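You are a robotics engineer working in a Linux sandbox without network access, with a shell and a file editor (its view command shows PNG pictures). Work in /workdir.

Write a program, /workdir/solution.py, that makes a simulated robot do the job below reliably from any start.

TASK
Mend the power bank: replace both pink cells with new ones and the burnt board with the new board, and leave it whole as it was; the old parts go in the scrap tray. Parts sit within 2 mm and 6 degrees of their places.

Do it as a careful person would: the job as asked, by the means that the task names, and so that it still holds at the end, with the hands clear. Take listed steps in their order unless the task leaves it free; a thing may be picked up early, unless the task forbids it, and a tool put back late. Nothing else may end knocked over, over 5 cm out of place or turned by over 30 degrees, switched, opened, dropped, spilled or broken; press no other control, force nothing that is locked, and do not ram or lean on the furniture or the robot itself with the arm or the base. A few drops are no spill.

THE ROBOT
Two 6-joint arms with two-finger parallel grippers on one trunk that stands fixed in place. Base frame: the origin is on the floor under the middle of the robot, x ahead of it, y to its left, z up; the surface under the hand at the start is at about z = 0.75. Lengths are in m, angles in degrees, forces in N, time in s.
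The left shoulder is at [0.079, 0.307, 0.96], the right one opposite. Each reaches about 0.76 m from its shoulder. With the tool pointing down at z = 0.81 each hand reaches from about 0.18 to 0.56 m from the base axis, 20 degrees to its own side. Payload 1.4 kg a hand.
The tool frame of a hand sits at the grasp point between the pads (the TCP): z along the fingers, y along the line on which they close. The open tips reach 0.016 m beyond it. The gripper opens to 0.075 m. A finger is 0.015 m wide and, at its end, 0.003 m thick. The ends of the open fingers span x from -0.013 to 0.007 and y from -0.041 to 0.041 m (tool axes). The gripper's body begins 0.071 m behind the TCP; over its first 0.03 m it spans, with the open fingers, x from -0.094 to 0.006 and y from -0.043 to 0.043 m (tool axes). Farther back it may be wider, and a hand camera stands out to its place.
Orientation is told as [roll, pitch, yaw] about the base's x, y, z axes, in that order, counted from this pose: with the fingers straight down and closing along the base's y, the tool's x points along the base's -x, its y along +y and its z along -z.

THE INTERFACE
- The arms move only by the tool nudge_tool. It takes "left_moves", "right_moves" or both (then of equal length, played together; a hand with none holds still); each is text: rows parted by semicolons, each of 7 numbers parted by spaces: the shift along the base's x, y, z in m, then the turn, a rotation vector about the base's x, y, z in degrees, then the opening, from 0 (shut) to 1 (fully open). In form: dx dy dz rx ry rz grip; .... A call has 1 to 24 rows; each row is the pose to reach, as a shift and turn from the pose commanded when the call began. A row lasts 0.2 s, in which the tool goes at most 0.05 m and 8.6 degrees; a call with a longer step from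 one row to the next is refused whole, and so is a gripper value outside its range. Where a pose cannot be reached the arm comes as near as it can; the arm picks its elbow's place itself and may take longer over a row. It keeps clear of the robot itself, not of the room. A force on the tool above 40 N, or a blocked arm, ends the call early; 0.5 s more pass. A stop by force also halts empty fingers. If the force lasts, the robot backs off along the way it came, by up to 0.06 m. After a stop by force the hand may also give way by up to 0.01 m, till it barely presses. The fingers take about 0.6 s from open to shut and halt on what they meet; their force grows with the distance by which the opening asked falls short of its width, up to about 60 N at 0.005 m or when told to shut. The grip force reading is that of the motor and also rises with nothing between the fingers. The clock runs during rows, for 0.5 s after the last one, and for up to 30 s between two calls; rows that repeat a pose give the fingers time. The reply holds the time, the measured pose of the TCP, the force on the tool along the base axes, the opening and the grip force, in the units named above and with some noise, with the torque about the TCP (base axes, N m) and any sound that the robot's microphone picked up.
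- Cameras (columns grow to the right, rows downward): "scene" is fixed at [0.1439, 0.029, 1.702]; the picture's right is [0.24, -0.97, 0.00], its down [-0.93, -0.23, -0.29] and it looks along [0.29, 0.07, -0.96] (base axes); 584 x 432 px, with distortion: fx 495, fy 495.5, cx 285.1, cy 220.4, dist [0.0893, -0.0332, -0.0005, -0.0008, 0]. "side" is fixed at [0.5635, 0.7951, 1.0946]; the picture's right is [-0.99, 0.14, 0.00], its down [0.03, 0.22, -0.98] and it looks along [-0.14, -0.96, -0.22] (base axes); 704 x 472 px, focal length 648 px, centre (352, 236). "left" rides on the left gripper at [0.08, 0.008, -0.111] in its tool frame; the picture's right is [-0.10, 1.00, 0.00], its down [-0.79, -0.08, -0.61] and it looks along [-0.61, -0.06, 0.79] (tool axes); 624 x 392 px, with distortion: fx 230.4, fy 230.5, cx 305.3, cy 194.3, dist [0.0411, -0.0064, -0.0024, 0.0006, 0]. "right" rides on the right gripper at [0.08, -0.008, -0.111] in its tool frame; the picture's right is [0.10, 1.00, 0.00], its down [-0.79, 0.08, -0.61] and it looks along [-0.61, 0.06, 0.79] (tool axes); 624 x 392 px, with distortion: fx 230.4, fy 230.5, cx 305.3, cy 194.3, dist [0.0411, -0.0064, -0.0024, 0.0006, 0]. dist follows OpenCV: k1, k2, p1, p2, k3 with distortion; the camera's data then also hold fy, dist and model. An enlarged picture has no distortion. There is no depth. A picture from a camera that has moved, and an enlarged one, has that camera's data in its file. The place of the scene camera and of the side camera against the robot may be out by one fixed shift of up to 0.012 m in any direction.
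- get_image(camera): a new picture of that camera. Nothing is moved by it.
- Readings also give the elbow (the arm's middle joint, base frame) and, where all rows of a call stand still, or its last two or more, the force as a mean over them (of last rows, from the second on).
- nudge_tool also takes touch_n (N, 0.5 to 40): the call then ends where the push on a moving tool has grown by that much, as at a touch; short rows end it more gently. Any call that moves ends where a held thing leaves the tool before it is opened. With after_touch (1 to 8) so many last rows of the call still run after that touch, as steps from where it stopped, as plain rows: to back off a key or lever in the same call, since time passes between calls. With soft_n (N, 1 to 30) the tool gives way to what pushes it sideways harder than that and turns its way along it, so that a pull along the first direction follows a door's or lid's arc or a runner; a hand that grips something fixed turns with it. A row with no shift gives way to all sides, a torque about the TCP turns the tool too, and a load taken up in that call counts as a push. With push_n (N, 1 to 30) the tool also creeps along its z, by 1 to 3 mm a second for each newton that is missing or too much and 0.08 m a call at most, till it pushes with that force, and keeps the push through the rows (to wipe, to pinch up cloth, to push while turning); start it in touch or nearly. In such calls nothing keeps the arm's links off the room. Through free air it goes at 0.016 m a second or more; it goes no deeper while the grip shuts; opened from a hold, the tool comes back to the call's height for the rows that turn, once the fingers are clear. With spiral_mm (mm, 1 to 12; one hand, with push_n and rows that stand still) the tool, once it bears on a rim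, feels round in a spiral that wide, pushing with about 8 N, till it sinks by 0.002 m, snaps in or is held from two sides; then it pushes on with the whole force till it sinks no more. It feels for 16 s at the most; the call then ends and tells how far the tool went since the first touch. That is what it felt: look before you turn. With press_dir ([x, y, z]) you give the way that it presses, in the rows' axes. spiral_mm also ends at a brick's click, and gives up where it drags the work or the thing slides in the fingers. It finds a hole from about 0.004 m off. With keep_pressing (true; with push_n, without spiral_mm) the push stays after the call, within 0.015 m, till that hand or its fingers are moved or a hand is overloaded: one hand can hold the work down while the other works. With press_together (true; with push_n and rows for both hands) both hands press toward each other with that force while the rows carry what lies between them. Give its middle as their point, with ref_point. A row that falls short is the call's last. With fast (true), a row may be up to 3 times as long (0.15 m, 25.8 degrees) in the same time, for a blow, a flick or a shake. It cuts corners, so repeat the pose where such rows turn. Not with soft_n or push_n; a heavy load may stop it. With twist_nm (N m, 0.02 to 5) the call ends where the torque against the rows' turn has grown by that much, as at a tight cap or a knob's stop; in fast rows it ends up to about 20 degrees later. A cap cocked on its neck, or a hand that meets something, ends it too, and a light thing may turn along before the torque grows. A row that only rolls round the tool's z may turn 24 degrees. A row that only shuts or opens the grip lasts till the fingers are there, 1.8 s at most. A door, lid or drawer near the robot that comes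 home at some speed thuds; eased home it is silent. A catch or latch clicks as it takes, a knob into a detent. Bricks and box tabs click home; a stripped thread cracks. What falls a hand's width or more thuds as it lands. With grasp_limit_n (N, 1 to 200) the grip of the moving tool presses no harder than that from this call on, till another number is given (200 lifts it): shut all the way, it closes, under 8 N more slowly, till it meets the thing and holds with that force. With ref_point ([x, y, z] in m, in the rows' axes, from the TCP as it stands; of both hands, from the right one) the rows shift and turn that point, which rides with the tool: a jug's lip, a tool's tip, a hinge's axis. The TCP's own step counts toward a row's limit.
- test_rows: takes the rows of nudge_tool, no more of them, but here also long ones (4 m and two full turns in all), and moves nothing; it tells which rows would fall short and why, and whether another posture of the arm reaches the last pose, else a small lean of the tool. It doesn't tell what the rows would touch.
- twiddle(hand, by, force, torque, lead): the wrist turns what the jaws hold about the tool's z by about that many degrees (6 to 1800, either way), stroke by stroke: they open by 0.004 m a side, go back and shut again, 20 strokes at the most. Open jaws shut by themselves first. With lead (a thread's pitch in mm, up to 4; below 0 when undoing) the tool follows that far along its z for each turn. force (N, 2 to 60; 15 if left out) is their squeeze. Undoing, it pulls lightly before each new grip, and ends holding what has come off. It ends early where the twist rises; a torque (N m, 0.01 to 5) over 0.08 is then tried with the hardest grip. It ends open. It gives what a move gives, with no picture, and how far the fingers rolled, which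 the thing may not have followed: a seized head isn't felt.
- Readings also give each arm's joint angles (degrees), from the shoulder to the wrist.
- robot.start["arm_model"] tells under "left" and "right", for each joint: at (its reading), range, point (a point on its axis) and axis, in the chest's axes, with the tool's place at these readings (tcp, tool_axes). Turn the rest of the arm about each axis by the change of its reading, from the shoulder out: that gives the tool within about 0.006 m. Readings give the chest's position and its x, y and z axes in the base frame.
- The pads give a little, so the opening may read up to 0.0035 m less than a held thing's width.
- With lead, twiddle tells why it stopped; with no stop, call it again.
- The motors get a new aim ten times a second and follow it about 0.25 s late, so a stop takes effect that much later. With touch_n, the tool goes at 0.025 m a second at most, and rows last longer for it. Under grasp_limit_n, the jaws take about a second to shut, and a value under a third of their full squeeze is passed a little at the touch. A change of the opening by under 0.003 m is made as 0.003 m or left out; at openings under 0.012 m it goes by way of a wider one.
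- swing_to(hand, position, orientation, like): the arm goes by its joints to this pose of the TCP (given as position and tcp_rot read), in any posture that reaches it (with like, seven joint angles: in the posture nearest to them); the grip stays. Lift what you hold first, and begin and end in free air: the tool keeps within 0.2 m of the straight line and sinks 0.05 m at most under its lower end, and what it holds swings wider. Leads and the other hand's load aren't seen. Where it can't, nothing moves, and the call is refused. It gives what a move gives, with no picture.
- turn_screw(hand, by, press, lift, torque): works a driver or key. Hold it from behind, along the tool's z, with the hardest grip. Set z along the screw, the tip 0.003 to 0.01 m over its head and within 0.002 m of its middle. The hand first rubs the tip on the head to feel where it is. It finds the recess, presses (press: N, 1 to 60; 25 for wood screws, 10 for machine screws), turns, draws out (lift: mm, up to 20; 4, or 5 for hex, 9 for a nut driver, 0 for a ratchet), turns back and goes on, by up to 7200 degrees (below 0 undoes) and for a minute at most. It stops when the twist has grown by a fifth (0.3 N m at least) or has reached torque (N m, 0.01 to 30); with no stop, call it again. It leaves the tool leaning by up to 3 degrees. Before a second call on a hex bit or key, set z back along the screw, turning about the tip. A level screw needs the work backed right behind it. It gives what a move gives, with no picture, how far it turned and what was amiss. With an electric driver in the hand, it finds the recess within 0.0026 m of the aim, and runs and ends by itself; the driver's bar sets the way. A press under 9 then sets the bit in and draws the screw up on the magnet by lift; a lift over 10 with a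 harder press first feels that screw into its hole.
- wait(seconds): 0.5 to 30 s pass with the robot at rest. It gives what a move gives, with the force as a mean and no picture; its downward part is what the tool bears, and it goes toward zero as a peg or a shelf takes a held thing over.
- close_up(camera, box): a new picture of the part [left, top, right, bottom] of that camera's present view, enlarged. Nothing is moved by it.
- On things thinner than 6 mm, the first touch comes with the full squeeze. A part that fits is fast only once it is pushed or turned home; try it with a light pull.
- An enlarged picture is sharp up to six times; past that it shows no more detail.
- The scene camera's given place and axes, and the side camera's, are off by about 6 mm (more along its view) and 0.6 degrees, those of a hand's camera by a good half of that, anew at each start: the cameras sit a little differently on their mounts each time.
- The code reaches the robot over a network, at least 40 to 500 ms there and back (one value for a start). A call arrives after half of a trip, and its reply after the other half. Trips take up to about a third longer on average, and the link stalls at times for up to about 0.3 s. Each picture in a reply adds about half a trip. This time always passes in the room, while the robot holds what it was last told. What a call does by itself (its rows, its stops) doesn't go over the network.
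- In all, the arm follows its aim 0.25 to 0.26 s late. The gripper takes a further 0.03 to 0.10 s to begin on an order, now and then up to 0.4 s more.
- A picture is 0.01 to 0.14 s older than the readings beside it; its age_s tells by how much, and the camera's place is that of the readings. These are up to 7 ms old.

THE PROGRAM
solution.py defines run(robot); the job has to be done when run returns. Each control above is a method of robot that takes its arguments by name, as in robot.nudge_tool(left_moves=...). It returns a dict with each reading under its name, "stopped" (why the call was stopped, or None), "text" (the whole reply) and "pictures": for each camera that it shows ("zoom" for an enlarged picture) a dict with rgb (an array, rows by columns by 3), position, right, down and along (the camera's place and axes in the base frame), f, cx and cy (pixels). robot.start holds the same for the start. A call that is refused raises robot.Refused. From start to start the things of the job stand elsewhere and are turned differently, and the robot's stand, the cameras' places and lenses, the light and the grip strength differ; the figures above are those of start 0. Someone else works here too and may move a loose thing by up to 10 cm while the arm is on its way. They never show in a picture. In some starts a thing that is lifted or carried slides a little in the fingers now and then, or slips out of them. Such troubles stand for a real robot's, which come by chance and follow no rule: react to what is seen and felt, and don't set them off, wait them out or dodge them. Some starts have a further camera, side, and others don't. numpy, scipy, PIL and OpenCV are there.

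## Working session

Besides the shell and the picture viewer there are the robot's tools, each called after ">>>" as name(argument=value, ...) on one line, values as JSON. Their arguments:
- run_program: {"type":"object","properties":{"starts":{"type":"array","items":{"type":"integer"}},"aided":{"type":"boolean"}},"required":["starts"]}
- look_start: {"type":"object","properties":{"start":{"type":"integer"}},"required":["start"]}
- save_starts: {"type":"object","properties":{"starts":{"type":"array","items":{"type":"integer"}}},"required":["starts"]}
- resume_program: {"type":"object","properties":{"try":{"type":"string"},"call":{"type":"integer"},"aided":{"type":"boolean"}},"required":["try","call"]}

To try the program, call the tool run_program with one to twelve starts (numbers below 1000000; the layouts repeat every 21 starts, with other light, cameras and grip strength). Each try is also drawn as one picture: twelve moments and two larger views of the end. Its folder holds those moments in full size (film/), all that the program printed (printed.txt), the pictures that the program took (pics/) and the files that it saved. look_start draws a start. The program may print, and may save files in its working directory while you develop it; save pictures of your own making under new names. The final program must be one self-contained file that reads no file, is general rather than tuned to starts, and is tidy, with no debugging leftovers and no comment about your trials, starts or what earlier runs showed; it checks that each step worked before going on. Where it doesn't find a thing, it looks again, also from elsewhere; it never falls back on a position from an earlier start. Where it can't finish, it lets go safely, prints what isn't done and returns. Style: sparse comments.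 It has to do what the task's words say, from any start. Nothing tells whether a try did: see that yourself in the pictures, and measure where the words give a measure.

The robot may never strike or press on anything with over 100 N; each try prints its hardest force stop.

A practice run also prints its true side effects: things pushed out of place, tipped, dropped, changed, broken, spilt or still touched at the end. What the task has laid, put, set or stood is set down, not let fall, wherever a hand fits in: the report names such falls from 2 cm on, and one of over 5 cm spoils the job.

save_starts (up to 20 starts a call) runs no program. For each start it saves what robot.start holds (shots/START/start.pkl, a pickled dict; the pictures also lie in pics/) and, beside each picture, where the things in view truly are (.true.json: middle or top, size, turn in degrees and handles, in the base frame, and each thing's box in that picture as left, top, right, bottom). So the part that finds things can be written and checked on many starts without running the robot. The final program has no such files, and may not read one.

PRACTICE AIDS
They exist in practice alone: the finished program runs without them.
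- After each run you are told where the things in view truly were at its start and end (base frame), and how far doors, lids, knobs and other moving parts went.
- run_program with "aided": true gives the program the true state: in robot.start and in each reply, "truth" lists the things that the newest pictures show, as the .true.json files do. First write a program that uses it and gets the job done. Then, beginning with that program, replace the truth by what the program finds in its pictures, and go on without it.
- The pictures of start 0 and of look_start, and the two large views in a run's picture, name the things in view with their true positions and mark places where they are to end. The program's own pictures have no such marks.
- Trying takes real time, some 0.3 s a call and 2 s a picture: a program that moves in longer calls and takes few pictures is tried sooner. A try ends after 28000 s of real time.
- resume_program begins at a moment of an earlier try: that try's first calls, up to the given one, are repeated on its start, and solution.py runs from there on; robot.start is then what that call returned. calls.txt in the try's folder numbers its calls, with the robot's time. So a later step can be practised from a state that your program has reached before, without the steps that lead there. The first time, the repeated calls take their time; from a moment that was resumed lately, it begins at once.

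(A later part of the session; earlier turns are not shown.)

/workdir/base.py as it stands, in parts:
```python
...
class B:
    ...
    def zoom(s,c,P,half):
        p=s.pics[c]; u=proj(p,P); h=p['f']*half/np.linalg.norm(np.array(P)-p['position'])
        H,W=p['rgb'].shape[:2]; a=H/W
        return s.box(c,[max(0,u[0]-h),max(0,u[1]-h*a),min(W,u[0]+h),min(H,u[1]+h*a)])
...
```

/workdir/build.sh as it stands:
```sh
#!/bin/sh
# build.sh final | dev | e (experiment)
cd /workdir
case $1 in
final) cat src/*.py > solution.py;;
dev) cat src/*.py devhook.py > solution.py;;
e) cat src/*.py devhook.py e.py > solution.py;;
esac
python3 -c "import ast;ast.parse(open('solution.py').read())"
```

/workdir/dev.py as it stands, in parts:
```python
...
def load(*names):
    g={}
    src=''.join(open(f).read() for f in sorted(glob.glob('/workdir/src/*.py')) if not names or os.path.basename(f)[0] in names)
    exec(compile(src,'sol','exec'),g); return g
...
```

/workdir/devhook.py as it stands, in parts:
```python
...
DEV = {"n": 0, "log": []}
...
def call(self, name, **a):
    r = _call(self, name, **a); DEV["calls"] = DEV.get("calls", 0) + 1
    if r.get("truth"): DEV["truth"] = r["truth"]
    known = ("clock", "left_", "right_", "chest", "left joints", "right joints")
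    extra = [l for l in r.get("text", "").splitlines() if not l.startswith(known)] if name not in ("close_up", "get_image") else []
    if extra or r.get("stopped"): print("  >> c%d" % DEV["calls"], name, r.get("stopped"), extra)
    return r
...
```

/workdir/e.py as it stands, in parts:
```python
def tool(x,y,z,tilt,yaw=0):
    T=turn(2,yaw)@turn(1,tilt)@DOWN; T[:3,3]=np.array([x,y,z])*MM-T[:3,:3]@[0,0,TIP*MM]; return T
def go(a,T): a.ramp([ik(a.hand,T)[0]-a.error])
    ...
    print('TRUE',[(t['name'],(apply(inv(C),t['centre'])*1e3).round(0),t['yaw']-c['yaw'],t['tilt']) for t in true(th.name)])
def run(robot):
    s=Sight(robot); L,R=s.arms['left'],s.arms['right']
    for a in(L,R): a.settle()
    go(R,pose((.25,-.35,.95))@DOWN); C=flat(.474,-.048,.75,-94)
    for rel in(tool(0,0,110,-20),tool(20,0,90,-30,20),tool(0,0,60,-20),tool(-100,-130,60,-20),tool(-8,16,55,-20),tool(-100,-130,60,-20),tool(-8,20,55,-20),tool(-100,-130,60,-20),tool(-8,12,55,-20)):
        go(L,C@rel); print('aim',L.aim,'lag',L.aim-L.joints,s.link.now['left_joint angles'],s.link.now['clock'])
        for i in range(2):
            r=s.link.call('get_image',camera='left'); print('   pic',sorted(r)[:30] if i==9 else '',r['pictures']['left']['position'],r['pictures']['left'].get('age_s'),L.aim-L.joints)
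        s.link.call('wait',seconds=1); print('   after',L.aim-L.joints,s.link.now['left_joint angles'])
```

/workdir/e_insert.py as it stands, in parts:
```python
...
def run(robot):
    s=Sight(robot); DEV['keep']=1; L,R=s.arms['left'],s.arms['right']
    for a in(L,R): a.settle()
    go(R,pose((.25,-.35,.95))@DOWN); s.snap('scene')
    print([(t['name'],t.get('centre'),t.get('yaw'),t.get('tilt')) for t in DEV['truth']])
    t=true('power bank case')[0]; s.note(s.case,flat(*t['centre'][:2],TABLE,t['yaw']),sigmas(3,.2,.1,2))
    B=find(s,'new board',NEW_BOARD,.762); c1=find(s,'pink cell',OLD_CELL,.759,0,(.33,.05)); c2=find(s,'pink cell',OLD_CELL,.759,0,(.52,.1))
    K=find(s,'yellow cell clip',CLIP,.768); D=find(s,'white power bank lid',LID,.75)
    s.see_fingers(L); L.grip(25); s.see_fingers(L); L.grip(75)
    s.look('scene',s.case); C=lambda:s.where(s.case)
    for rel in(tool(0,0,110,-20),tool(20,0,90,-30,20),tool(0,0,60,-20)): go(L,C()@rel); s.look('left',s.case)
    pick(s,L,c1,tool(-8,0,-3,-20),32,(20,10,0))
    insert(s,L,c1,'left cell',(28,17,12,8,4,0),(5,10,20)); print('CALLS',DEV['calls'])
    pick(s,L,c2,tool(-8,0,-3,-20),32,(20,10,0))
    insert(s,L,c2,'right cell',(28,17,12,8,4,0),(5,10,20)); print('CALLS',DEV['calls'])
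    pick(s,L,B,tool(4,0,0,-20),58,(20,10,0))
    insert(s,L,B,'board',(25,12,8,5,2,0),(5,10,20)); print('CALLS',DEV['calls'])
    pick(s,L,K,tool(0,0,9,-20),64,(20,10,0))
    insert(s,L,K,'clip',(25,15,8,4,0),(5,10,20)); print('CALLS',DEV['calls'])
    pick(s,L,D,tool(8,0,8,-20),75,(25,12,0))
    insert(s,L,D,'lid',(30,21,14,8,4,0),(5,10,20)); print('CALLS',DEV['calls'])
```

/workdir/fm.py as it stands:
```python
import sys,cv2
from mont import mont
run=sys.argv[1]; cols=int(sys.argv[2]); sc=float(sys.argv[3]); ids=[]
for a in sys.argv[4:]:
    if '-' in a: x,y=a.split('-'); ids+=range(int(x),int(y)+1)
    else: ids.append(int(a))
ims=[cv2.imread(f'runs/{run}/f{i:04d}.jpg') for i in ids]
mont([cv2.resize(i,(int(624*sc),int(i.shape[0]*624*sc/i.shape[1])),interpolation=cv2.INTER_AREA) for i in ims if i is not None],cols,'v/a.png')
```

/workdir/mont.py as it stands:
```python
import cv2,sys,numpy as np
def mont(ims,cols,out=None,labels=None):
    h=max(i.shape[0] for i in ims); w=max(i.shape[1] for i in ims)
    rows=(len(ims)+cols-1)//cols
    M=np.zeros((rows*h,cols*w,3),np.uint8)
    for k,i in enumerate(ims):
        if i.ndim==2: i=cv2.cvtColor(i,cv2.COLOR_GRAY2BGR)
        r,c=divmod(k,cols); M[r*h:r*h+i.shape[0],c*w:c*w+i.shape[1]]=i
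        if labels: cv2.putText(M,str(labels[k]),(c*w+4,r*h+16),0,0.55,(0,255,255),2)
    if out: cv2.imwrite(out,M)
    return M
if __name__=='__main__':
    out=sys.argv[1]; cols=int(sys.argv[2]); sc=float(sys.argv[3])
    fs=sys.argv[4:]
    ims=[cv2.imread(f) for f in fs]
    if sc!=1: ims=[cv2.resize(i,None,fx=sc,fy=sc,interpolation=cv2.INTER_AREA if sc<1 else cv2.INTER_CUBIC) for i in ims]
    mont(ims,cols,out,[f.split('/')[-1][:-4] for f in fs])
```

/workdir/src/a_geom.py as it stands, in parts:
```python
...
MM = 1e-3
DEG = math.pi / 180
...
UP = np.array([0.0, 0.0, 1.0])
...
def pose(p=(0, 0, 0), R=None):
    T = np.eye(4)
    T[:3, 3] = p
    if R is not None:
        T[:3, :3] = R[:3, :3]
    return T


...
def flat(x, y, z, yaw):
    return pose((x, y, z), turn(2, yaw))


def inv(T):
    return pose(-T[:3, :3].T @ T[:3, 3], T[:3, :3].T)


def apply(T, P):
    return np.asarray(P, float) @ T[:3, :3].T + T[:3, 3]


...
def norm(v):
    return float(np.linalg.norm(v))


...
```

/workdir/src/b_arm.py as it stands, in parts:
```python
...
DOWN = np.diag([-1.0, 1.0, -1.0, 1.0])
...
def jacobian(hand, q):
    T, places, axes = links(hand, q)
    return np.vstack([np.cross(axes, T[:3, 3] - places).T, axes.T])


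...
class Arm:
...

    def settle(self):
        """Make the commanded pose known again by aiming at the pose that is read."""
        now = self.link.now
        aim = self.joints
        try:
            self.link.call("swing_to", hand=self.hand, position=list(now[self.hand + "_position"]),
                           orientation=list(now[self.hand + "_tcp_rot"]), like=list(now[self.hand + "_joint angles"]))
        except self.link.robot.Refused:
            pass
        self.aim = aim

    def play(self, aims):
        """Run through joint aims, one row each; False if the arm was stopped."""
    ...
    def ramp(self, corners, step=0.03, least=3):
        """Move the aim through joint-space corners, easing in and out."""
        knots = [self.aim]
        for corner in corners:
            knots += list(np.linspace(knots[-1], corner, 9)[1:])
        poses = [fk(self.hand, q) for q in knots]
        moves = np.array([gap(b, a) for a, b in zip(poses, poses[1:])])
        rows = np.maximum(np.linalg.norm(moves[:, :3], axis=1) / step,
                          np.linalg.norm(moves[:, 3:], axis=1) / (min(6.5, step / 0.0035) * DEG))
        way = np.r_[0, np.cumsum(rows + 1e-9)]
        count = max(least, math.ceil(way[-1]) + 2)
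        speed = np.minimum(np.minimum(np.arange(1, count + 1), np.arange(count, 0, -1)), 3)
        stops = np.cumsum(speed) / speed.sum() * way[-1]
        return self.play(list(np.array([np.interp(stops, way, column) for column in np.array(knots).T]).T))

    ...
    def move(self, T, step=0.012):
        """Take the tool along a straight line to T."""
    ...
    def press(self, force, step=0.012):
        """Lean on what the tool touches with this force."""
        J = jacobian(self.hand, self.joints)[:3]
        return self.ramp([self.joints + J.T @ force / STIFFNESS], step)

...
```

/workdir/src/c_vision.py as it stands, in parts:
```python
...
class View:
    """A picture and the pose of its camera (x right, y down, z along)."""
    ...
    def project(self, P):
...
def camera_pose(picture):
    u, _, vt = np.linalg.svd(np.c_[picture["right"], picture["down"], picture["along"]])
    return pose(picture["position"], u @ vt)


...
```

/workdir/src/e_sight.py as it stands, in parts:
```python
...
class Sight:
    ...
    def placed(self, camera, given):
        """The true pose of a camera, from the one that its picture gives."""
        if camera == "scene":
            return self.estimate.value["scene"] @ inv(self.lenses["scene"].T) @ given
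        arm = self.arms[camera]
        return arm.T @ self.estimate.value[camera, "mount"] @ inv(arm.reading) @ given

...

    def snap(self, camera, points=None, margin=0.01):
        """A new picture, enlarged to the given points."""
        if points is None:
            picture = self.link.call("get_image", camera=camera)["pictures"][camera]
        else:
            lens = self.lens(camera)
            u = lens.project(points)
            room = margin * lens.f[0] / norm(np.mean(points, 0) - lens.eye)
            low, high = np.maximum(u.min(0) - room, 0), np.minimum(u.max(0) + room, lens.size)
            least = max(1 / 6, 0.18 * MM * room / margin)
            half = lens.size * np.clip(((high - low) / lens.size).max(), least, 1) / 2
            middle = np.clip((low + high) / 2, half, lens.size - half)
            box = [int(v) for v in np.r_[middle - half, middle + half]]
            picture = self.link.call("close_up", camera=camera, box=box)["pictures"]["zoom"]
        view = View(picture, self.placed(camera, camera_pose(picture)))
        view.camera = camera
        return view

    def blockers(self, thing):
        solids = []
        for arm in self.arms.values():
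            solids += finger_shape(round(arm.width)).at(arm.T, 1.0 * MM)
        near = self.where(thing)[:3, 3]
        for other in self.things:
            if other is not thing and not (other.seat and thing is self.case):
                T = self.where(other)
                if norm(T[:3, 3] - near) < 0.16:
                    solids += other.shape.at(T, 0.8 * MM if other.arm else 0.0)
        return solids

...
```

```bash
cd /workdir
python3 - <<'E'
s=open('/workdir/src/b_arm.py').read()
s=s.replace('''        rows = np.maximum(np.linalg.norm(moves[:, :3], axis=1) / step,
                          np.linalg.norm(moves[:, 3:], axis=1) / (min(6.5, step / 0.0035) * DEG))''','''        turns = np.maximum(np.linalg.norm(moves[:, 3:], axis=1) / DEG, np.abs(np.diff(knots, axis=0)).max(1))
        rows = np.maximum(np.linalg.norm(moves[:, :3], axis=1) / step, turns / min(6.5, step / 0.0035))''')
s=s.replace('''    def settle(self):''','''    def rest(self):
        self.link.call("wait", seconds=0.5)

    def settle(self):''')
open('/workdir/src/b_arm.py','w').write(s)
s=open('/workdir/src/e_sight.py').read()
a=s.index('    def snap('); b=s.index('    def blockers')
s=s[:a]+'''    def snap(self, camera, points=None, margin=0.01):
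        """A new picture from a camera at rest, enlarged to the given points."""
        for _ in range(6):
            if points is None:
                picture = self.link.call("get_image", camera=camera)["pictures"][camera]
            else:
                picture = self.link.call("close_up", camera=camera, box=self.frame(camera, points, margin))["pictures"]["zoom"]
            if camera == "scene":
                break
            arm = self.arms[camera]
            if norm(apply(arm.reading, self.lenses[camera].eye) - picture["position"]) < 0.45 * MM:
                break
            arm.rest()
        view = View(picture, self.placed(camera, camera_pose(picture)))
        view.camera = camera
        return view

    def frame(self, camera, points, margin):
        lens = self.lens(camera)
        u = lens.project(points)
        scale = lens.f[0] / norm(np.mean(points, 0) - lens.eye)
        low, high = np.maximum(u.min(0) - margin * scale, 0), np.minimum(u.max(0) + margin * scale, lens.size)
        half = lens.size * np.clip(((high - low) / lens.size).max(), max(1 / 6, 0.18 * MM * scale), 1) / 2
        middle = np.clip((low + high) / 2, half, lens.size - half)
        return [int(v) for v in np.r_[middle - half, middle + half]]

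'''+s[b:]
open('/workdir/src/e_sight.py','w').write(s)
s=open('/workdir/e_insert.py').read()
s=s.replace("tool(0,0,110,-20),tool(20,0,90,-30,20),tool(0,0,60,-20)","tool(-20,0,100,-30),tool(20,0,90,-30,20),tool(0,0,60,-30)").replace("-3,-20)","-3,-28)").replace("0,0,-20),58","0,0,-28),58").replace("tool(4,0,0,-20)","tool(4,0,0,-22)").replace("9,-20)","9,-26)").replace("8,-20)","8,-28)")
open('/workdir/e.py','w').write(s)
s=open('/workdir/devhook.py').read()
s=s.replace('known = ("clock",','known = ("stops so far", "clock",')
s=s.replace('if extra or r.get("stopped")','if name == "wait": DEV["waits"] = DEV.get("waits", 0) + 1; print("  w", end="")\n    if extra or r.get("stopped")')
open('/workdir/devhook.py','w').write(s)
E
cat > pr.sh <<'E'
#!/bin/sh
# pr.sh run [from] [to]
cut -c1-190 /workdir/runs/$1/printed.txt | sed 's/measure:power bank/case/; s/measure_held/held/; s/measure://; s/  */ /g' | sed -n "${2:-1},${3:-\$}p"
E
chmod +x pr.sh; ./build.sh e
```

```text
(no output)
```

>>> resume_program(try="019_start9", call=232, aided=true)

```text
start 9: the program ran to its end; ended at 1158 s after 1220 calls; force stops 0; side effects: none; picture: runs/023_start9/film.png
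truly, at the start (base frame, m): power bank case middle [0.412, -0.057, 0.763], turned -92.0 degrees; new board middle [0.439, 0.094, 0.766], turned -70.0 degrees; new green cell middle [0.559, -0.13, 0.759], turned 34.0 degrees; new green cell middle [0.282, 0.107, 0.759], turned -116.0 degrees; white power bank lid middle [0.412, -0.043, 0.768], turned -92.0 degrees; burnt board middle [0.413, -0.006, 0.763], turned -92.0 degrees; scrap tray top [0.405, -0.215, 0.754], turned -90.0 degrees; red scrap tray middle [0.405, -0.215, 0.765], turned -90.0 degrees; white spares tray middle [0.414, 0.128, 0.756], turned -70.0 degrees; large water bottle middle [0.638, -0.371, 0.907], turned -50.0 degrees; blue bottle cap middle [0.638, -0.371, 1.061], turned -50.0 degrees; warmer switch middle [0.587, 0.064, 0.783], slid to -0.0 (shut 0.0, open 0.016)
truly, at the end (base frame, m): power bank case middle [0.472, -0.048, 0.763], turned -94.0 degrees; new board middle [0.479, 0.011, 0.764], turned -93.0 degrees; new green cell middle [0.559, -0.13, 0.759], turned 34.0 degrees; new green cell middle [0.282, 0.107, 0.759], turned -116.0 degrees; yellow cell clip middle [0.472, -0.042, 0.767], turned -94.0 degrees; white power bank lid middle [0.474, -0.025, 0.768], turned -95.0 degrees; pink cell middle [0.489, -0.049, 0.763], turned -93.0 degrees; pink cell middle [0.455, -0.047, 0.763], turned -95.0 degrees; burnt board middle [0.387, 0.039, 0.757], turned -92.0 degrees; scrap tray top [0.405, -0.215, 0.754], turned -90.0 degrees; warmer switch middle [0.587, 0.064, 0.783], slid to -0.0 (shut 0.0, open 0.016); white spares tray middle [0.414, 0.128, 0.756], turned -70.0 degrees; red scrap tray middle [0.405, -0.215, 0.765], turned -90.0 degrees; screen warmer middle [0.67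, 0.13, 0.785], turned -90.0 degrees; white glue spreader middle [0.75, -0.111, 0.753], turned -82.0 degrees; blue opening pick middle [0.589, 0.285, 0.75], turned -81.0 degrees
truly, parts that move: warmer switch slides from 0 (shut) to 16 (open) mm: -0 at the start, -0 to -0 on the way, -0 at the end
 0.55]
  w  w  w  w  w  w   fit 115 c1073 left measure:power bank 0.65 65 [ 0.2 -0.   0.2  0.2 -0.1  0.1] chi 0.7
  at 21 [ 0.33  0.35 21.15 -0.15 -0.16 -0.13] [ 0.33 -0.01 -0.87]
  w   fit 116 c1077 left measure:power bank 0.64 60 [-0.9 -1.4  0.2  0.2 -0.1 -0.1] chi 1.5
  at 21 [-0.77  0.9  20.03  0.01  0.14 -0.1 ] [ 0.35 -0.31 -1.35]
  w  w  w  w  w  w   fit 117 c1090 left measure:power bank 0.73 58 [-0.5 -0.3 -0.2  0.  -0.2 -0.2] chi 0.9
  at 14 [-0.43 -0.3  13.52 -0.25  0.1   0.27] [ 0.32 -0.98 -2.75]
  w  w  w  w  w  w   fit 118 c1103 left measure:power bank 0.75 30 [-0.1 -0.3  0.1 -0.  -0.2 -0.4] chi 1.0
  at 8 [-0.26 -0.64  7.13 -0.26  0.21  0.19] [ 0.58 -1.29 -3.49]
   fit 119 c1105 left measure:power bank 0.40 22 [-0.6  0.5 -1.1  0.3  0.1 -0.1] chi 1.7
  at 4 [-0.96 -1.34  2.97 -0.33  0.21  0.12] [ 0.44 -1.06 -2.51]
  w  w  w  w  w  w   fit 120 c1118 left measure:power bank 0.45 28 [ 4.4  2.5 -1.3  0.4 -0.   1.2] chi 5.2
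  at 0 [-0.09 -0.76 -1.41  0.04 -0.08 -0.11] [ 0.04 -0.34 -0.65]
  w  w  w  w  w   fit 121 c1129 left measure_held:white power bank lid 0.93 170 [-0.9 -0.7 -0.1 -0.4  0.   0.1] chi 1.2
in hand moved [-0.69 -0.8   0.44 -0.06 -0.37 -0.06]
  before press [ 0.82 -1.44 -1.47  0.07 -0.45 -0.13]
  w  w  w  w  w  w   fit 122 c1142 left measure:power bank 0.44 25 [ 4.1  3.3 -2.1  0.5  0.   1.4] chi 4.8
  w  w  w  w  w  w   fit 123 c1154 left measure_held:white power bank lid 0.93 168 [ 0.1  0.2 -0.2 -0.   0.  -0.1] chi 0.3
in hand moved [ 0.29  0.06  0.12  0.06 -0.04  0.1 ]
  pressed 5 [-0.01 -1.98 -2.44 -0.12 -0.2  -0.13] [ 0.1  -0.28 -5.4 ] 1154
  w  w  w  w  w  w   fit 124 c1167 left measure:power bank 0.38 29 [-5.   2.1 -1.2  0.2  0.3 -1.2] chi 3.3
  w  w  w  w  w  w   fit 125 c1179 left measure_held:white power bank lid 0.93 179 [-0.   0.   0.2  0.  -0.1  0.1] chi 0.2
in hand moved [-0.09 -0.02 -0.19 -0.09  0.03 -0.04]
  pressed 10 [-0.64 -2.19 -3.14 -0.32  0.04 -0.09] [  0.23  -0.48 -11.3 ] 1179
  w  w  w  w  w  w   fit 126 c1192 left measure:power bank 0.38 42 [-4.5  2.3 -1.3  0.3  0.1 -1.2] chi 2.9
  w  w  w  w  w  w   fit 127 c1204 left measure_held:white power bank lid 0.93 169 [ 0.1  0.1 -0.1  0.   0.1 -0.1] chi 0.2
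in hand moved [ 0.1   0.14  0.03  0.08 -0.    0.03]
  pressed 20 [-2.2  -2.42 -4.84 -0.56  0.43 -0.03] [ -0.03  -0.22 -20.26] 1204
  w  w  w  w  w  w   fit 128 c1220 left measure:power bank 0.86 221 [-0.9 -2.  -0.9 -0.2  0.2 -0.1] chi 1.6
TRUE [('white power bank lid', array([-23.,   0.,  18.]), -1.0, 0)]
CALLS 1220
```

```bash
cd /workdir && ./pr.sh 023_start9 2 9; ./pr.sh 023_start9 10 | grep -v "^in hand\|servo" | awk '!/ fit / || / 0\.[0-6][0-9] [0-9]+ \[/ || /chi ([3-9]|[1-9][0-9])\./' | head -120
```

```text
 fit 1 c8 left see_fingers: 0.87 131 [ 0.6 -1. -1.5 -0.1 -0.4 0. ] chi 1.2
 fit 2 c10 left see_fingers: 0.90 84 [-0. -0. -0. -0. -0.3 0. ] chi 1.2
 fit 3 c12 scene case 0.82 249 [-11.7 -12.8 18.1 -0.6 0.2 0.2] chi 2.2
 w w w w w w fit 4 c26 left case 0.75 228 [ 0.1 8.3 1.3 1.6 1.4 -0.2] chi 2.6
 w w w w w w fit 5 c39 left case 0.83 231 [ 0.4 -0.6 -1. 0.5 0.9 -0.2] chi 2.5
 w w w w w w fit 6 c52 left case 0.78 233 [1.9 1.5 0.2 0.4 0.5 0.1] chi 2.0
 fit 7 c55 left pink cell 0.89 103 [ 3.7 0.3 -2.3 0.6 -0. -0.2] chi 2.0
 w w w w w w fit 8 c68 left pink cell 0.89 103 [-0.4 0.4 -0.6 0.1 0.1 -0. ] chi 0.7
grip 16.9
 at 28 [-0.71 0.03 27.24 -0.11 0.14 -0.03] [ 0.26 -0.51 -0.23]
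 at 17 [ 0.12 1.06 17.03 -0.05 0.04 -0.07] [ 0.66 -1.38 -3.04]
 at 17 [-0.43 0.06 15.79 -0.23 0.05 -0.08] [ 0.49 -1.05 -2.29]
 at 17 [-0.69 -1.06 13.78 -0.1 0.07 0.2 ] [-0.22 0.61 2.31]
 at 12 [ 0.41 0.75 14.83 0.18 -0.14 0.12] [-0.25 0.3 1.28]
 at 8 [-0.45 -1.74 3.51 -0.48 0.24 -0.19] [ 0.08 -0.19 -0.35]
 w w w w w w fit 22 c200 left case 0.69 121 [-0. -0.1 -0.1 -0.1 0.1 0.1] chi 0.4
 at 4 [-0.46 -1.01 2.95 -0.21 0.36 -0.31] [ 0.45 -0.61 -1.35]
 at 0 [ 0.06 -0.34 1.29 -0.02 0.16 0.12] [ 0.46 -0.85 -1.63]
 before press [ 0.77 -0.31 0.78 -0.01 -0.14 0.61]
 pressed 5 [ 1.65 -0.58 -1.22 -0.07 0.02 0.55] [-0.07 -0. -4.52] 239
 pressed 10 [ 2.25 -0.7 -2.06 -0.05 0.17 0.33] [-0.11 -0.01 -9.44] 242
 >> c243 nudge_tool None ['heard: snap']
 w w w w w w fit 29 c255 left case 0.77 125 [-0.9 1.6 -2.3 0.7 0.2 -0. ] chi 3.7
 pressed 20 [ 3.06 -0.12 -2.46 -0.25 0.35 0.16] [ 0.45 -0.89 -22.88] 267
 w fit 31 c274 left case 0.78 242 [ 4.2 -4.9 2.1 -0.1 -0.1 -1. ] chi 4.7
TRUE [('pink cell', array([ 1., 17., 13.]), 0.0, 1), ('pink cell', array([-154., 38., 9.]), 1.0, 0)]
CALLS 274
grip 16.9
 fit 39 c369 left held:pink cell 0.68 57 [-1. -0.3 0. -0.1 -0.1 0.5] chi 0.5
 at 28 [-1.53 0.41 26.94 0.03 0.07 0.19] [ 0.06 -0.25 -0.24]
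 at 17 [ 0.44 -1.16 16.87 0.02 0. 0.12] [-0.22 0.08 0.67]
 at 17 [ 0.34 -1.29 15.19 -0.04 0.12 0.11] [-0.4 0.63 2.26]
 at 17 [ 0.39 -1.74 15.73 -0.48 0.15 -0.45] [ 0.11 -0.1 -0.04]
 at 12 [-0.34 -0.62 11.41 -0.03 0.14 0.03] [0.1 0.17 0.67]
 at 8 [ 1.31 -1.98 7.05 -0.27 0.04 -0.24] [ 0.26 0.11 -0.04]
 w w w w w w fit 47 c464 left case 0.67 131 [ 0.8 0.7 0.2 -0.1 -0.1 0.2] chi 0.9
 at 4 [-0.67 0.59 3.16 -0.14 0.25 0.22] [ 0.37 -0.33 -1.32]
 w w w w w w fit 48 c477 left case 0.69 138 [ 0.3 0.5 -0. -0.1 -0. -0. ] chi 0.6
 at 0 [-0.48 0.44 3.1 -0.14 -0.15 0.24] [ 0.64 -0.82 -2.68]
 before press [-0.22 0.76 3.07 -0.14 -0.22 -0.16]
 pressed 5 [-0.14 0.75 2.51 -0.62 0.19 0.01] [ 0.6 -1.15 -8.17] 494
 fit 52 c496 left case 0.68 141 [-0.7 0.5 -1.1 0.2 -0. -0.1] chi 1.8
 pressed 10 [ 0.21 0.85 1.91 -0.76 0.36 0.16] [ 0.11 -0.26 -10.52] 497
 >> c498 nudge_tool None ['heard: snap']
 w w w w w w fit 54 c510 left case 0.73 144 [-1.4 2.2 -2.2 0.3 0.2 0.4] chi 3.8
 pressed 20 [-0.03 1.43 -0.53 -1.15 0.78 -0.13] [ 0.02 -0.23 -20.43] 522
 >> c526 nudge_tool None ['heard: pop']
 w w w w w w fit 56 c538 left case 0.62 232 [-5.2 -0.7 1.2 -0.1 0.2 0.5] chi 3.9
TRUE [('pink cell', array([ 0., 16., 13.]), 0.0, 1), ('pink cell', array([ -0., -17., 13.]), -1.0, 0)]
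CALLS 538
grip 44.6
 w fit 64 c595 left case 0.68 171 [-2.8 -0.3 0.5 -0.6 0.3 -0.2] chi 2.3
 w w w fit 65 c603 left case 0.59 130 [-0.2 2.6 0.4 0.3 -0.1 0.4] chi 2.7
 at 25 [ 0.45 -1.18 24.18 -0.24 -0.02 -0.41] [ 0.28 -0.69 -1.79]
 w w w w w w fit 66 c616 left case 0.65 117 [ 0.1 5.2 0.6 -0.6 0.1 -0.4] chi 4.9
 at 12 [ 5.36 0.03 11.5 0.03 0.07 -0. ] [ 0.55 -0.85 -3.02]
 fit 67 c618 left case 0.66 128 [ 2.3 4.3 1.2 -0.6 -0. -0.3] chi 4.1
 at 12 [ 3.85 -3.55 6.36 -0.39 0.25 0.37] [ 0.14 -0.02 -0.08]
 w w w w w w fit 68 c631 left case 0.68 143 [ 1.8 2.6 0.8 -0.6 0. 0.1] chi 2.8
 at 12 [ 0.44 0.84 12.63 0.12 -0.03 0.2 ] [-0.08 0.31 1.16]
 w w w w w w fit 69 c644 left case 0.68 150 [-0.3 1.3 0.1 -0.4 -0. 0.2] chi 2.0
 at 8 [ 0.5 1.53 9.37 0.43 -0.2 -0.29] [-0.17 0.22 0.48]
 fit 70 c646 left case 0.61 149 [-0.5 -1.1 0.2 1.1 0.2 0.2] chi 4.0
 at 5 [-1.97 -0.04 2.75 -0.18 0.09 -0.07] [ 0.05 0. -0.35]
 w w w w w w fit 71 c659 left case 0.61 146 [-0.5 -1.4 0. 0.9 0.3 0.1] chi 3.2
 at 2 [-2.22 0.04 1.26 -0.16 0.03 0.03] [ 0.11 -0.2 -0.78]
 w w w w w w fit 72 c672 left case 0.61 146 [-0.3 -1.3 0.2 0.8 0.3 -0.1] chi 3.0
 at 0 [-1.76 0.47 0.28 -0.25 -0.02 0.16] [ 0.4 -0.71 -2.35]
 before press [-2.16 0.7 0.78 -0.27 -0.23 0.15]
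 w w w w w w fit 74 c686 left case 0.61 169 [-0.2 -1.6 -1.1 0.6 0.2 0.4] chi 2.8
 pressed 5 [-4.98 1.68 0.6 -0.25 0.21 -0.13] [ 0.1 -0.63 -6.11] 698
 w w w w w w fit 76 c711 left case 0.61 174 [ 0.5 0. -2. 0.5 0.3 -0.1] chi 3.3
 pressed 10 [-6.01 2.06 0.56 0.11 0.28 0.25] [ 0.11 -0.7 -11.62] 723
 w w w w fit 78 c733 left case 0.59 166 [ 0.5 1.5 -2.7 0.9 0.3 -0.7] chi 5.2
 pressed 20 [-6.6 3.09 -1.41 0.4 0.38 -0.08] [ -0.02 -0.33 -20.7 ] 734
 w w w w w w fit 80 c750 left case 0.51 281 [ 2.3 4.9 3.9 -1.2 0. -2.5] chi 6.5
TRUE [('new board', array([-59., 2., 14.]), 1.0, 3)]
CALLS 750
grip 50.0
 w w w w w w fit 88 c830 left case 0.47 241 [ 2.9 -5. 0.6 0.1 -0.1 -0.6] chi 2.2
 fit 89 c832 left case 0.47 218 [ 2.6 -4.5 0.3 0. 0. -0.5] chi 1.9
 at 25 [ 1.3 0.45 27.17 0.08 -0.04 -0.01] [ 0.55 -0.63 -2.84]
 w w w w w w fit 90 c845 left case 0.45 213 [ 2.1 -5. 0.1 -0.3 0.2 -0.7] chi 2.2
 at 15 [-1.65 0.21 13.26 -0. 0.07 0.05] [ 0.22 -0.3 -1.08]
 w w fit 91 c851 left case 0.43 207 [ 1.1 -6.5 -0. -0.3 0.2 -0.7] chi 2.5
 at 15 [-0.48 -0.66 13.15 -0. 0.07 -0.15] [-0.35 0.27 1.47]
 w w w w w w fit 92 c864 left case 0.43 201 [ 1.3 -6.1 0.5 -0.7 0.3 -1. ] chi 3.0
 at 15 [ 0.72 0.62 16.39 0.09 -0.03 -0.11] [-0.14 -0.09 -0.04]
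 w w w w w w fit 93 c877 left case 0.43 199 [ 1.4 -5.4 0.2 0. 0.1 -0.7] chi 2.0
 at 8 [ 0.31 -0.32 9.36 -0.2 0.06 0.27] [ 0.26 -0.6 -1.95]
 w fit 94 c881 left case 0.46 205 [ 1.2 -4.4 0.9 0.3 -0. -0.7] chi 2.2
 at 4 [ 0.19 -0.04 2.53 0.09 -0.03 -0.11] [ 0.06 -0.28 -1. ]
 w w w w w w fit 95 c894 left case 0.46 212 [ 1.3 -4.4 0.7 0.3 0.2 -1. ] chi 2.2
 at 0 [ 0.54 0.89 0.34 -0. -0.03 -0.05] [ 0.27 -0.69 -2.73]
 before press [ 0.22 0.55 0.56 -0.87 -0.07 -1.32]
 fit 97 c908 left case 0.48 224 [ 0.5 -3.8 0.3 0.4 0.2 -0.8] chi 1.9
 pressed 5 [-0.3 0.06 -0.71 -0.59 0.1 -1.3 ] [-0.39 0.53 -2.92] 911
 fit 99 c913 left case 0.48 225 [ 0.2 -3.2 -0.8 0.5 0.2 -0.8] chi 2.1
 pressed 10 [-1.13 -0.42 -1.62 -0.52 0.41 -1.2 ] [-0.08 0.02 -9.52] 914
 w w w w w w fit 101 c927 left case 0.47 225 [ 1. 5.7 0.8 -0.4 0.3 -2.4] chi 2.6
 pressed 20 [-1.27 -0.67 -3.42 -0.75 -0. -1.17] [ 0.08 -0.2 -20.68] 939
 w w w w w w fit 103 c955 left case 0.41 259 [ 2.7 -6.3 1.3 0.1 -0.1 -0.4] chi 2.3
TRUE [('yellow cell clip', array([-7., -0., 17.]), 0.0, 1)]
CALLS 955
grip 57.2
 w w w w w w fit 111 c1032 left held:white power bank lid 0.59 122 [ 1.9 -0. 0.8 0.1 0.1 0.1] chi 1.0
 w w w w w w fit 112 c1045 left case 0.46 126 [ 4.6 3. 1.9 -0.2 -0.3 -0.8] chi 2.3
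 fit 113 c1047 left case 0.63 103 [ 4. 3. 1. 0.2 -0.3 -1. ] chi 1.8
 at 30 [ 3.05 -3.24 29.58 -0.05 -0.15 0.96] [-0.03 -0.23 -0.26]
 w w w w w w fit 114 c1060 left case 0.65 63 [ 0.6 0.2 0.4 0.2 -0.1 0.1] chi 0.9
 at 21 [ 0.25 -1.53 20.36 -0.22 -0.04 -0.09] [-0.02 0.17 0.55]
 w w w w w w fit 115 c1073 left case 0.65 65 [ 0.2 -0. 0.2 0.2 -0.1 0.1] chi 0.7
 at 21 [ 0.33 0.35 21.15 -0.15 -0.16 -0.13] [ 0.33 -0.01 -0.87]
 w fit 116 c1077 left case 0.64 60 [-0.9 -1.4 0.2 0.2 -0.1 -0.1] chi 1.5
 at 21 [-0.77 0.9 20.03 0.01 0.14 -0.1 ] [ 0.35 -0.31 -1.35]
 at 14 [-0.43 -0.3 13.52 -0.25 0.1 0.27] [ 0.32 -0.98 -2.75]
 at 8 [-0.26 -0.64 7.13 -0.26 0.21 0.19] [ 0.58 -1.29 -3.49]
 fit 119 c1105 left case 0.40 22 [-0.6 0.5 -1.1 0.3 0.1 -0.1] chi 1.7
 at 4 [-0.96 -1.34 2.97 -0.33 0.21 0.12] [ 0.44 -1.06 -2.51]
 w w w w w w fit 120 c1118 left case 0.45 28 [ 4.4 2.5 -1.3 0.4 -0. 1.2] chi 5.2
 at 0 [-0.09 -0.76 -1.41 0.04 -0.08 -0.11] [ 0.04 -0.34 -0.65]
 before press [ 0.82 -1.44 -1.47 0.07 -0.45 -0.13]
 w w w w w w fit 122 c1142 left case 0.44 25 [ 4.1 3.3 -2.1 0.5 0. 1.4] chi 4.8
 pressed 5 [-0.01 -1.98 -2.44 -0.12 -0.2 -0.13] [ 0.1 -0.28 -5.4 ] 1154
 w w w w w w fit 124 c1167 left case 0.38 29 [-5. 2.1 -1.2 0.2 0.3 -1.2] chi 3.3
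 pressed 10 [-0.64 -2.19 -3.14 -0.32 0.04 -0.09] [ 0.23 -0.48 -11.3 ] 1179
 w w w w w w fit 126 c1192 left case 0.38 42 [-4.5 2.3 -1.3 0.3 0.1 -1.2] chi 2.9
 pressed 20 [-2.2 -2.42 -4.84 -0.56 0.43 -0.03] [ -0.03 -0.22 -20.26] 1204
```

```bash
cd /workdir && python3 - <<'E'
import glob,json,numpy as np
np.set_printoptions(precision=2,suppress=True,linewidth=200)
fs=sorted(glob.glob('runs/023_start9/pics/*zoom.json'),key=lambda f:int(f.split('/')[-1].split('_')[0]))
P=np.array([json.load(open(f))['position'] for f in fs])*1e3
for a in (3,9,60,80,300,320): print(fs[a][-14:],(P[a:a+8]-P[a]).round(1).tolist())
E
python3 fm.py 023_start9 3 0.8 29 31 56 66 72 78 80 101 128
```

```text
/283_zoom.json [[0.0, 0.0, 0.0], [0.0, 0.0, 0.0], [0.0, 0.0, -0.1], [0.0, 0.0, -0.1], [-0.1, -0.1, -0.1], [-0.1, -0.1, -0.1], [-44.3, -36.6, -6.0], [-44.3, -36.6, -6.1]]
/297_zoom.json [[0.0, 0.0, 0.0], [0.0, 0.0, -0.1], [0.0, 0.0, -0.1], [0.0, 0.0, -0.1], [0.0, 0.0, -0.1], [0.0, -0.1, -0.2], [47.5, 19.3, -30.6], [47.1, 19.5, -31.1]]
/413_zoom.json [[0.0, 0.0, 0.0], [0.0, 0.1, -0.1], [0.0, 0.1, -0.1], [-1.5, 0.1, -3.3], [-1.5, 0.1, -3.4], [-3.5, 0.1, -4.8], [-3.4, 0.1, -4.9], [-3.4, 0.1, -4.9]]
/457_zoom.json [[0.0, 0.0, 0.0], [0.0, 0.0, 0.0], [0.0, 0.0, 0.0], [0.3, 0.0, -0.5], [0.3, 0.0, -0.5], [0.3, -0.1, -0.5], [0.4, -0.1, -0.4], [0.4, -0.1, -0.4]]
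/943_zoom.json [[0.0, 0.0, 0.0], [0.0, 0.0, 0.0], [-0.3, -1.4, -0.8], [-0.2, -1.4, -0.8], [-0.2, -1.5, -0.8], [-0.2, -1.5, -0.8], [-0.2, -1.5, -0.8], [-0.2, -1.6, -0.8]]
/985_zoom.json [[0.0, 0.0, 0.0], [0.9, 1.0, -0.1], [1.0, 1.0, -0.1], [1.0, 1.0, -0.1], [1.1, 0.9, -0.1], [1.1, 0.9, -0.1], [1.2, 0.9, -0.2], [1.2, 0.8, -0.2]]
```

View /workdir/v/a.png

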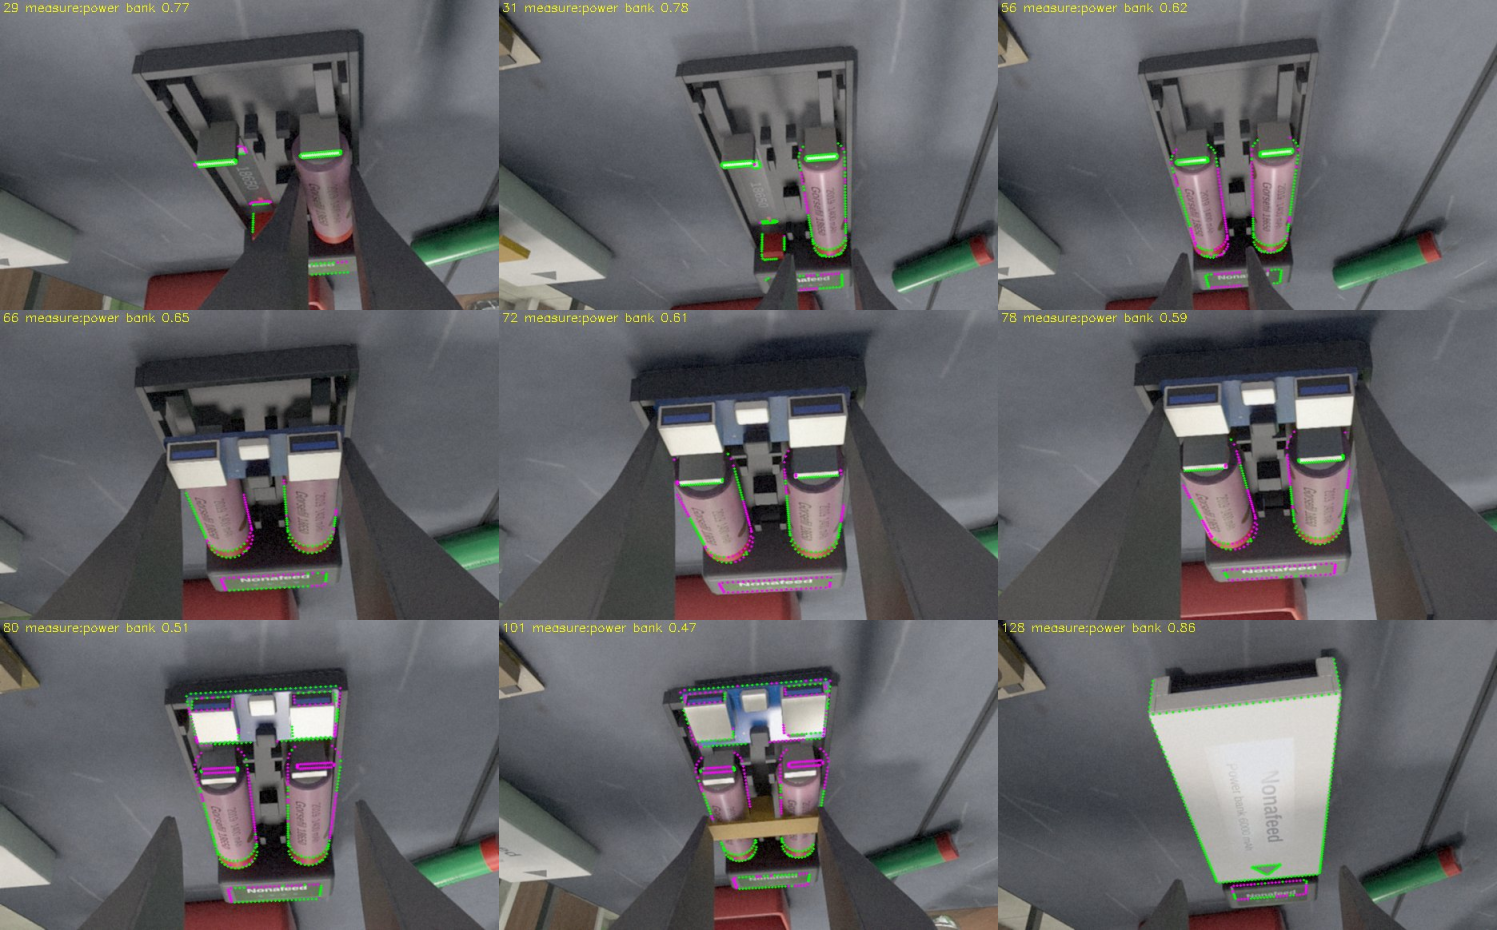

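```bash
cd /workdir
cp e.py e_insert.py; sed -i 's/< 0.45 \* MM:/< 0.9 * MM:/' src/e_sight.py; python3 - <<'E'
s=open('/workdir/e.py').read()
s=s[:s.index("def run(")]+'''def run(robot):
    s=Sight(robot); L,R=s.arms['left'],s.arms['right']
    for a in(L,R): a.settle()
    go(R,pose((.25,-.35,.95))@DOWN)
    for C,tl in((flat(.474,-.048,.75,-94),-28),(flat(.36,.03,.75,-130),0)):
      for rows,dz in((1,3),(3,3),(6,3),(3,1.5)):
        go(L,C@tool(-8,16,100,tl)); L.move(C@tool(-8,16,80,tl)); print('rows',rows,dz,'q',L.joints)
        out=[]
        for i in range(9):
            J=jacobian('left',L.joints)[:3]*DEG; d=np.zeros(6); d[[1,3,4]]=np.linalg.solve(J[:,[1,3,4]],-UP*dz*MM)
            L.play(list(L.aim+np.linspace(0,1,rows+1)[1:,None]*d)); 
            out.append(np.r_[(L.aim-L.joints),(inv(C)@L.reading)[:3,3]*1e3])
        out=np.array(out); out[:,8]+=np.arange(9)*dz; out[:,6:]-=out[-1,6:]
        for k,n in((0,'j1'),(1,'j2'),(2,'j3'),(3,'j4'),(4,'j5'),(6,'x'),(7,'y'),(8,'z')): print('   ',n,out[:,k].round(2 if k<6 else 1))
'''
open('/workdir/e.py','w').write(s)
E
./build.sh e
```

```text
(no output)
```

>>> run_program(starts=[9])

```text
start 9: the program ran to its end; ended at 122 s after 91 calls; force stops 0; side effects: none; picture: runs/024_start9/film.png
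truly, at the start (base frame, m): power bank case middle [0.412, -0.057, 0.763], turned -92.0 degrees; new board middle [0.439, 0.094, 0.766], turned -70.0 degrees; new green cell middle [0.559, -0.13, 0.759], turned 34.0 degrees; new green cell middle [0.282, 0.107, 0.759], turned -116.0 degrees; white power bank lid middle [0.412, -0.043, 0.768], turned -92.0 degrees; burnt board middle [0.413, -0.006, 0.763], turned -92.0 degrees; scrap tray top [0.405, -0.215, 0.754], turned -90.0 degrees; red scrap tray middle [0.405, -0.215, 0.765], turned -90.0 degrees; white spares tray middle [0.414, 0.128, 0.756], turned -70.0 degrees; large water bottle middle [0.638, -0.371, 0.907], turned -50.0 degrees; blue bottle cap middle [0.638, -0.371, 1.061], turned -50.0 degrees; warmer switch middle [0.587, 0.064, 0.783], slid to -0.0 (shut 0.0, open 0.016)
truly, at the end (base frame, m): power bank case middle [0.412, -0.057, 0.763], turned -92.0 degrees; new board middle [0.439, 0.094, 0.766], turned -70.0 degrees; new green cell middle [0.559, -0.13, 0.759], turned 34.0 degrees; new green cell middle [0.282, 0.107, 0.759], turned -116.0 degrees; white power bank lid middle [0.412, -0.043, 0.768], turned -92.0 degrees; burnt board middle [0.413, -0.006, 0.763], turned -92.0 degrees; scrap tray top [0.405, -0.215, 0.754], turned -90.0 degrees; white spares tray middle [0.414, 0.128, 0.756], turned -70.0 degrees; warmer switch middle [0.587, 0.064, 0.783], slid to -0.0 (shut 0.0, open 0.016); red scrap tray middle [0.405, -0.215, 0.765], turned -90.0 degrees; screen warmer middle [0.67, 0.13, 0.785], turned -90.0 degrees; large water bottle middle [0.638, -0.371, 0.907], turned -50.0 degrees; white glue spreader middle [0.75, -0.111, 0.753], turned -82.0 degrees; blue bottle cap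 middle [0.638, -0.371, 1.061], turned -50.0 degrees; clear beaker middle [0.595, 0.405, 0.853], turned -90.0 degrees
truly, parts that move: warmer switch slides from 0 (shut) to 16 (open) mm: -0 at the start, -0 to -0 on the way, -0 at the end
04 -0.01  0.03 -0.02  0.1  -0.02]
    j2 [-0.39 -0.07  0.01  0.25  0.58  0.73  0.07  0.33  0.6 ]
    j3 [ 0.13 -0.3   0.2   0.03 -0.79 -0.94  0.35  0.34 -0.25]
    j4 [-0.07  0.33 -0.25  0.12  0.58  0.64 -0.24 -0.2   0.12]
    j5 [-0.05 -0.05 -0.    0.03 -0.02 -0.01 -0.05 -0.04  0.01]
    x [-0.6 -0.4 -0.1  0.4 -0.4 -0.7 -0.2 -0.8  0. ]
    y [-1.  -0.6 -0.9  0.2 -0.3 -0.1  0.1  1.2  0. ]
    z [-7.3 -6.3 -3.4 -1.8 -2.7 -2.  -2.1  0.2  0. ]
rows 1 3 q [ 46.68  38.46  83.72  58.01  89.88 -83.12]
    j1 [ 0.17  0.08  0.09  0.1   0.02  0.08 -0.08 -0.04  0.1 ]
    j2 [ 0.47  0.35  0.53  0.07  0.2  -0.06  0.42  0.14  0.37]
    j3 [0.1  0.08 0.06 0.25 0.11 0.38 0.13 0.05 0.01]
    j4 [-0.1  -0.14  0.01 -0.31 -0.   -0.31  0.05 -0.    0.1 ]
    j5 [0.32 0.27 0.26 0.25 0.24 0.29 0.25 0.32 0.31]
    x [-0.4 -0.1 -0.1 -0.3  0.3  0.   1.2  1.   0. ]
    y [-0.2 -0.7  0.2 -0.9 -0.1 -0.5  0.6 -0.7  0. ]
    z [ 1.1  0.2  1.4 -1.  -0.7 -1.4  0.9 -1.4  0. ]
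rows 3 3 q [ 46.85  38.47  83.53  58.    90.   -83.25]
    j1 [ 0.17  0.12  0.02  0.04  0.06  0.03  0.    0.02 -0.09]
    j2 [ 0.36  0.21  0.52  0.24 -0.13  0.24  0.27 -0.    0.14]
    j3 [ 0.19  0.07 -0.13 -0.12  0.42  0.32  0.34  0.39  0.28]
    j4 [-0.13 -0.15  0.16  0.04 -0.42 -0.31 -0.27 -0.26 -0.01]
    j5 [ 0.05  0.01 -0.02  0.05  0.01 -0.01  0.   -0.05 -0.06]
    x [-1.7 -1.5 -0.8 -0.8 -1.  -0.8 -0.5 -0.8  0. ]
    y [-0.4 -1.4 -0.6 -1.7 -1.4 -0.6 -0.3 -0.7  0. ]
    z [ 1.2 -0.3  1.  -0.9 -1.3  0.9  1.2 -0.5  0. ]
rows 6 3 q [ 46.79  38.47  84.01  57.92  89.95 -83.31]
    j1 [-0.03  0.02 -0.03 -0.03 -0.06 -0.1  -0.01  0.02 -0.09]
    j2 [0.3  0.35 0.46 0.07 0.16 0.34 0.29 0.25 0.34]
    j3 [0.34 0.14 0.17 0.46 0.33 0.2  0.28 0.1  0.17]
    j4 [-0.46  0.12 -0.01 -0.41 -0.07 -0.03 -0.16 -0.05 -0.14]
    j5 [0.1  0.18 0.2  0.09 0.17 0.09 0.12 0.16 0.07]
    x [-0.4 -0.4  0.  -0.4  0.2  0.2 -0.4 -0.6  0. ]
    y [-0.3  1.1  0.9  0.   0.9  0.7  0.5 -0.2  0. ]
    z [ 0.4 -0.2  0.7 -0.7 -0.7  0.1  0.  -1.   0. ]
rows 3 1.5 q [ 46.8   38.51  83.49  58.    90.   -83.2 ]
    j1 [-0.    0.01 -0.14 -0.03 -0.03 -0.13 -0.11 -0.06 -0.05]
    j2 [ 0.01  0.22  0.    0.2   0.27 -0.13  0.11  0.32  0.23]
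    j3 [0.91 0.45 0.35 0.25 0.4  0.55 0.4  0.21 0.27]
    j4 [-0.52 -0.36 -0.12 -0.12 -0.23 -0.39 -0.16  0.02 -0.05]
    j5 [0.04 0.06 0.08 0.08 0.08 0.04 0.02 0.01 0.03]
    x [-0.2 -0.4  0.7 -0.   0.   0.6  0.4  0.   0. ]
    y [ 1.2 -0.3 -0.4 -0.4  0.  -0.5 -0.   0.1  0. ]
    z [ 1.1  0.7 -1.3 -0.3  0.8 -1.3 -0.3  0.4  0. ]
```

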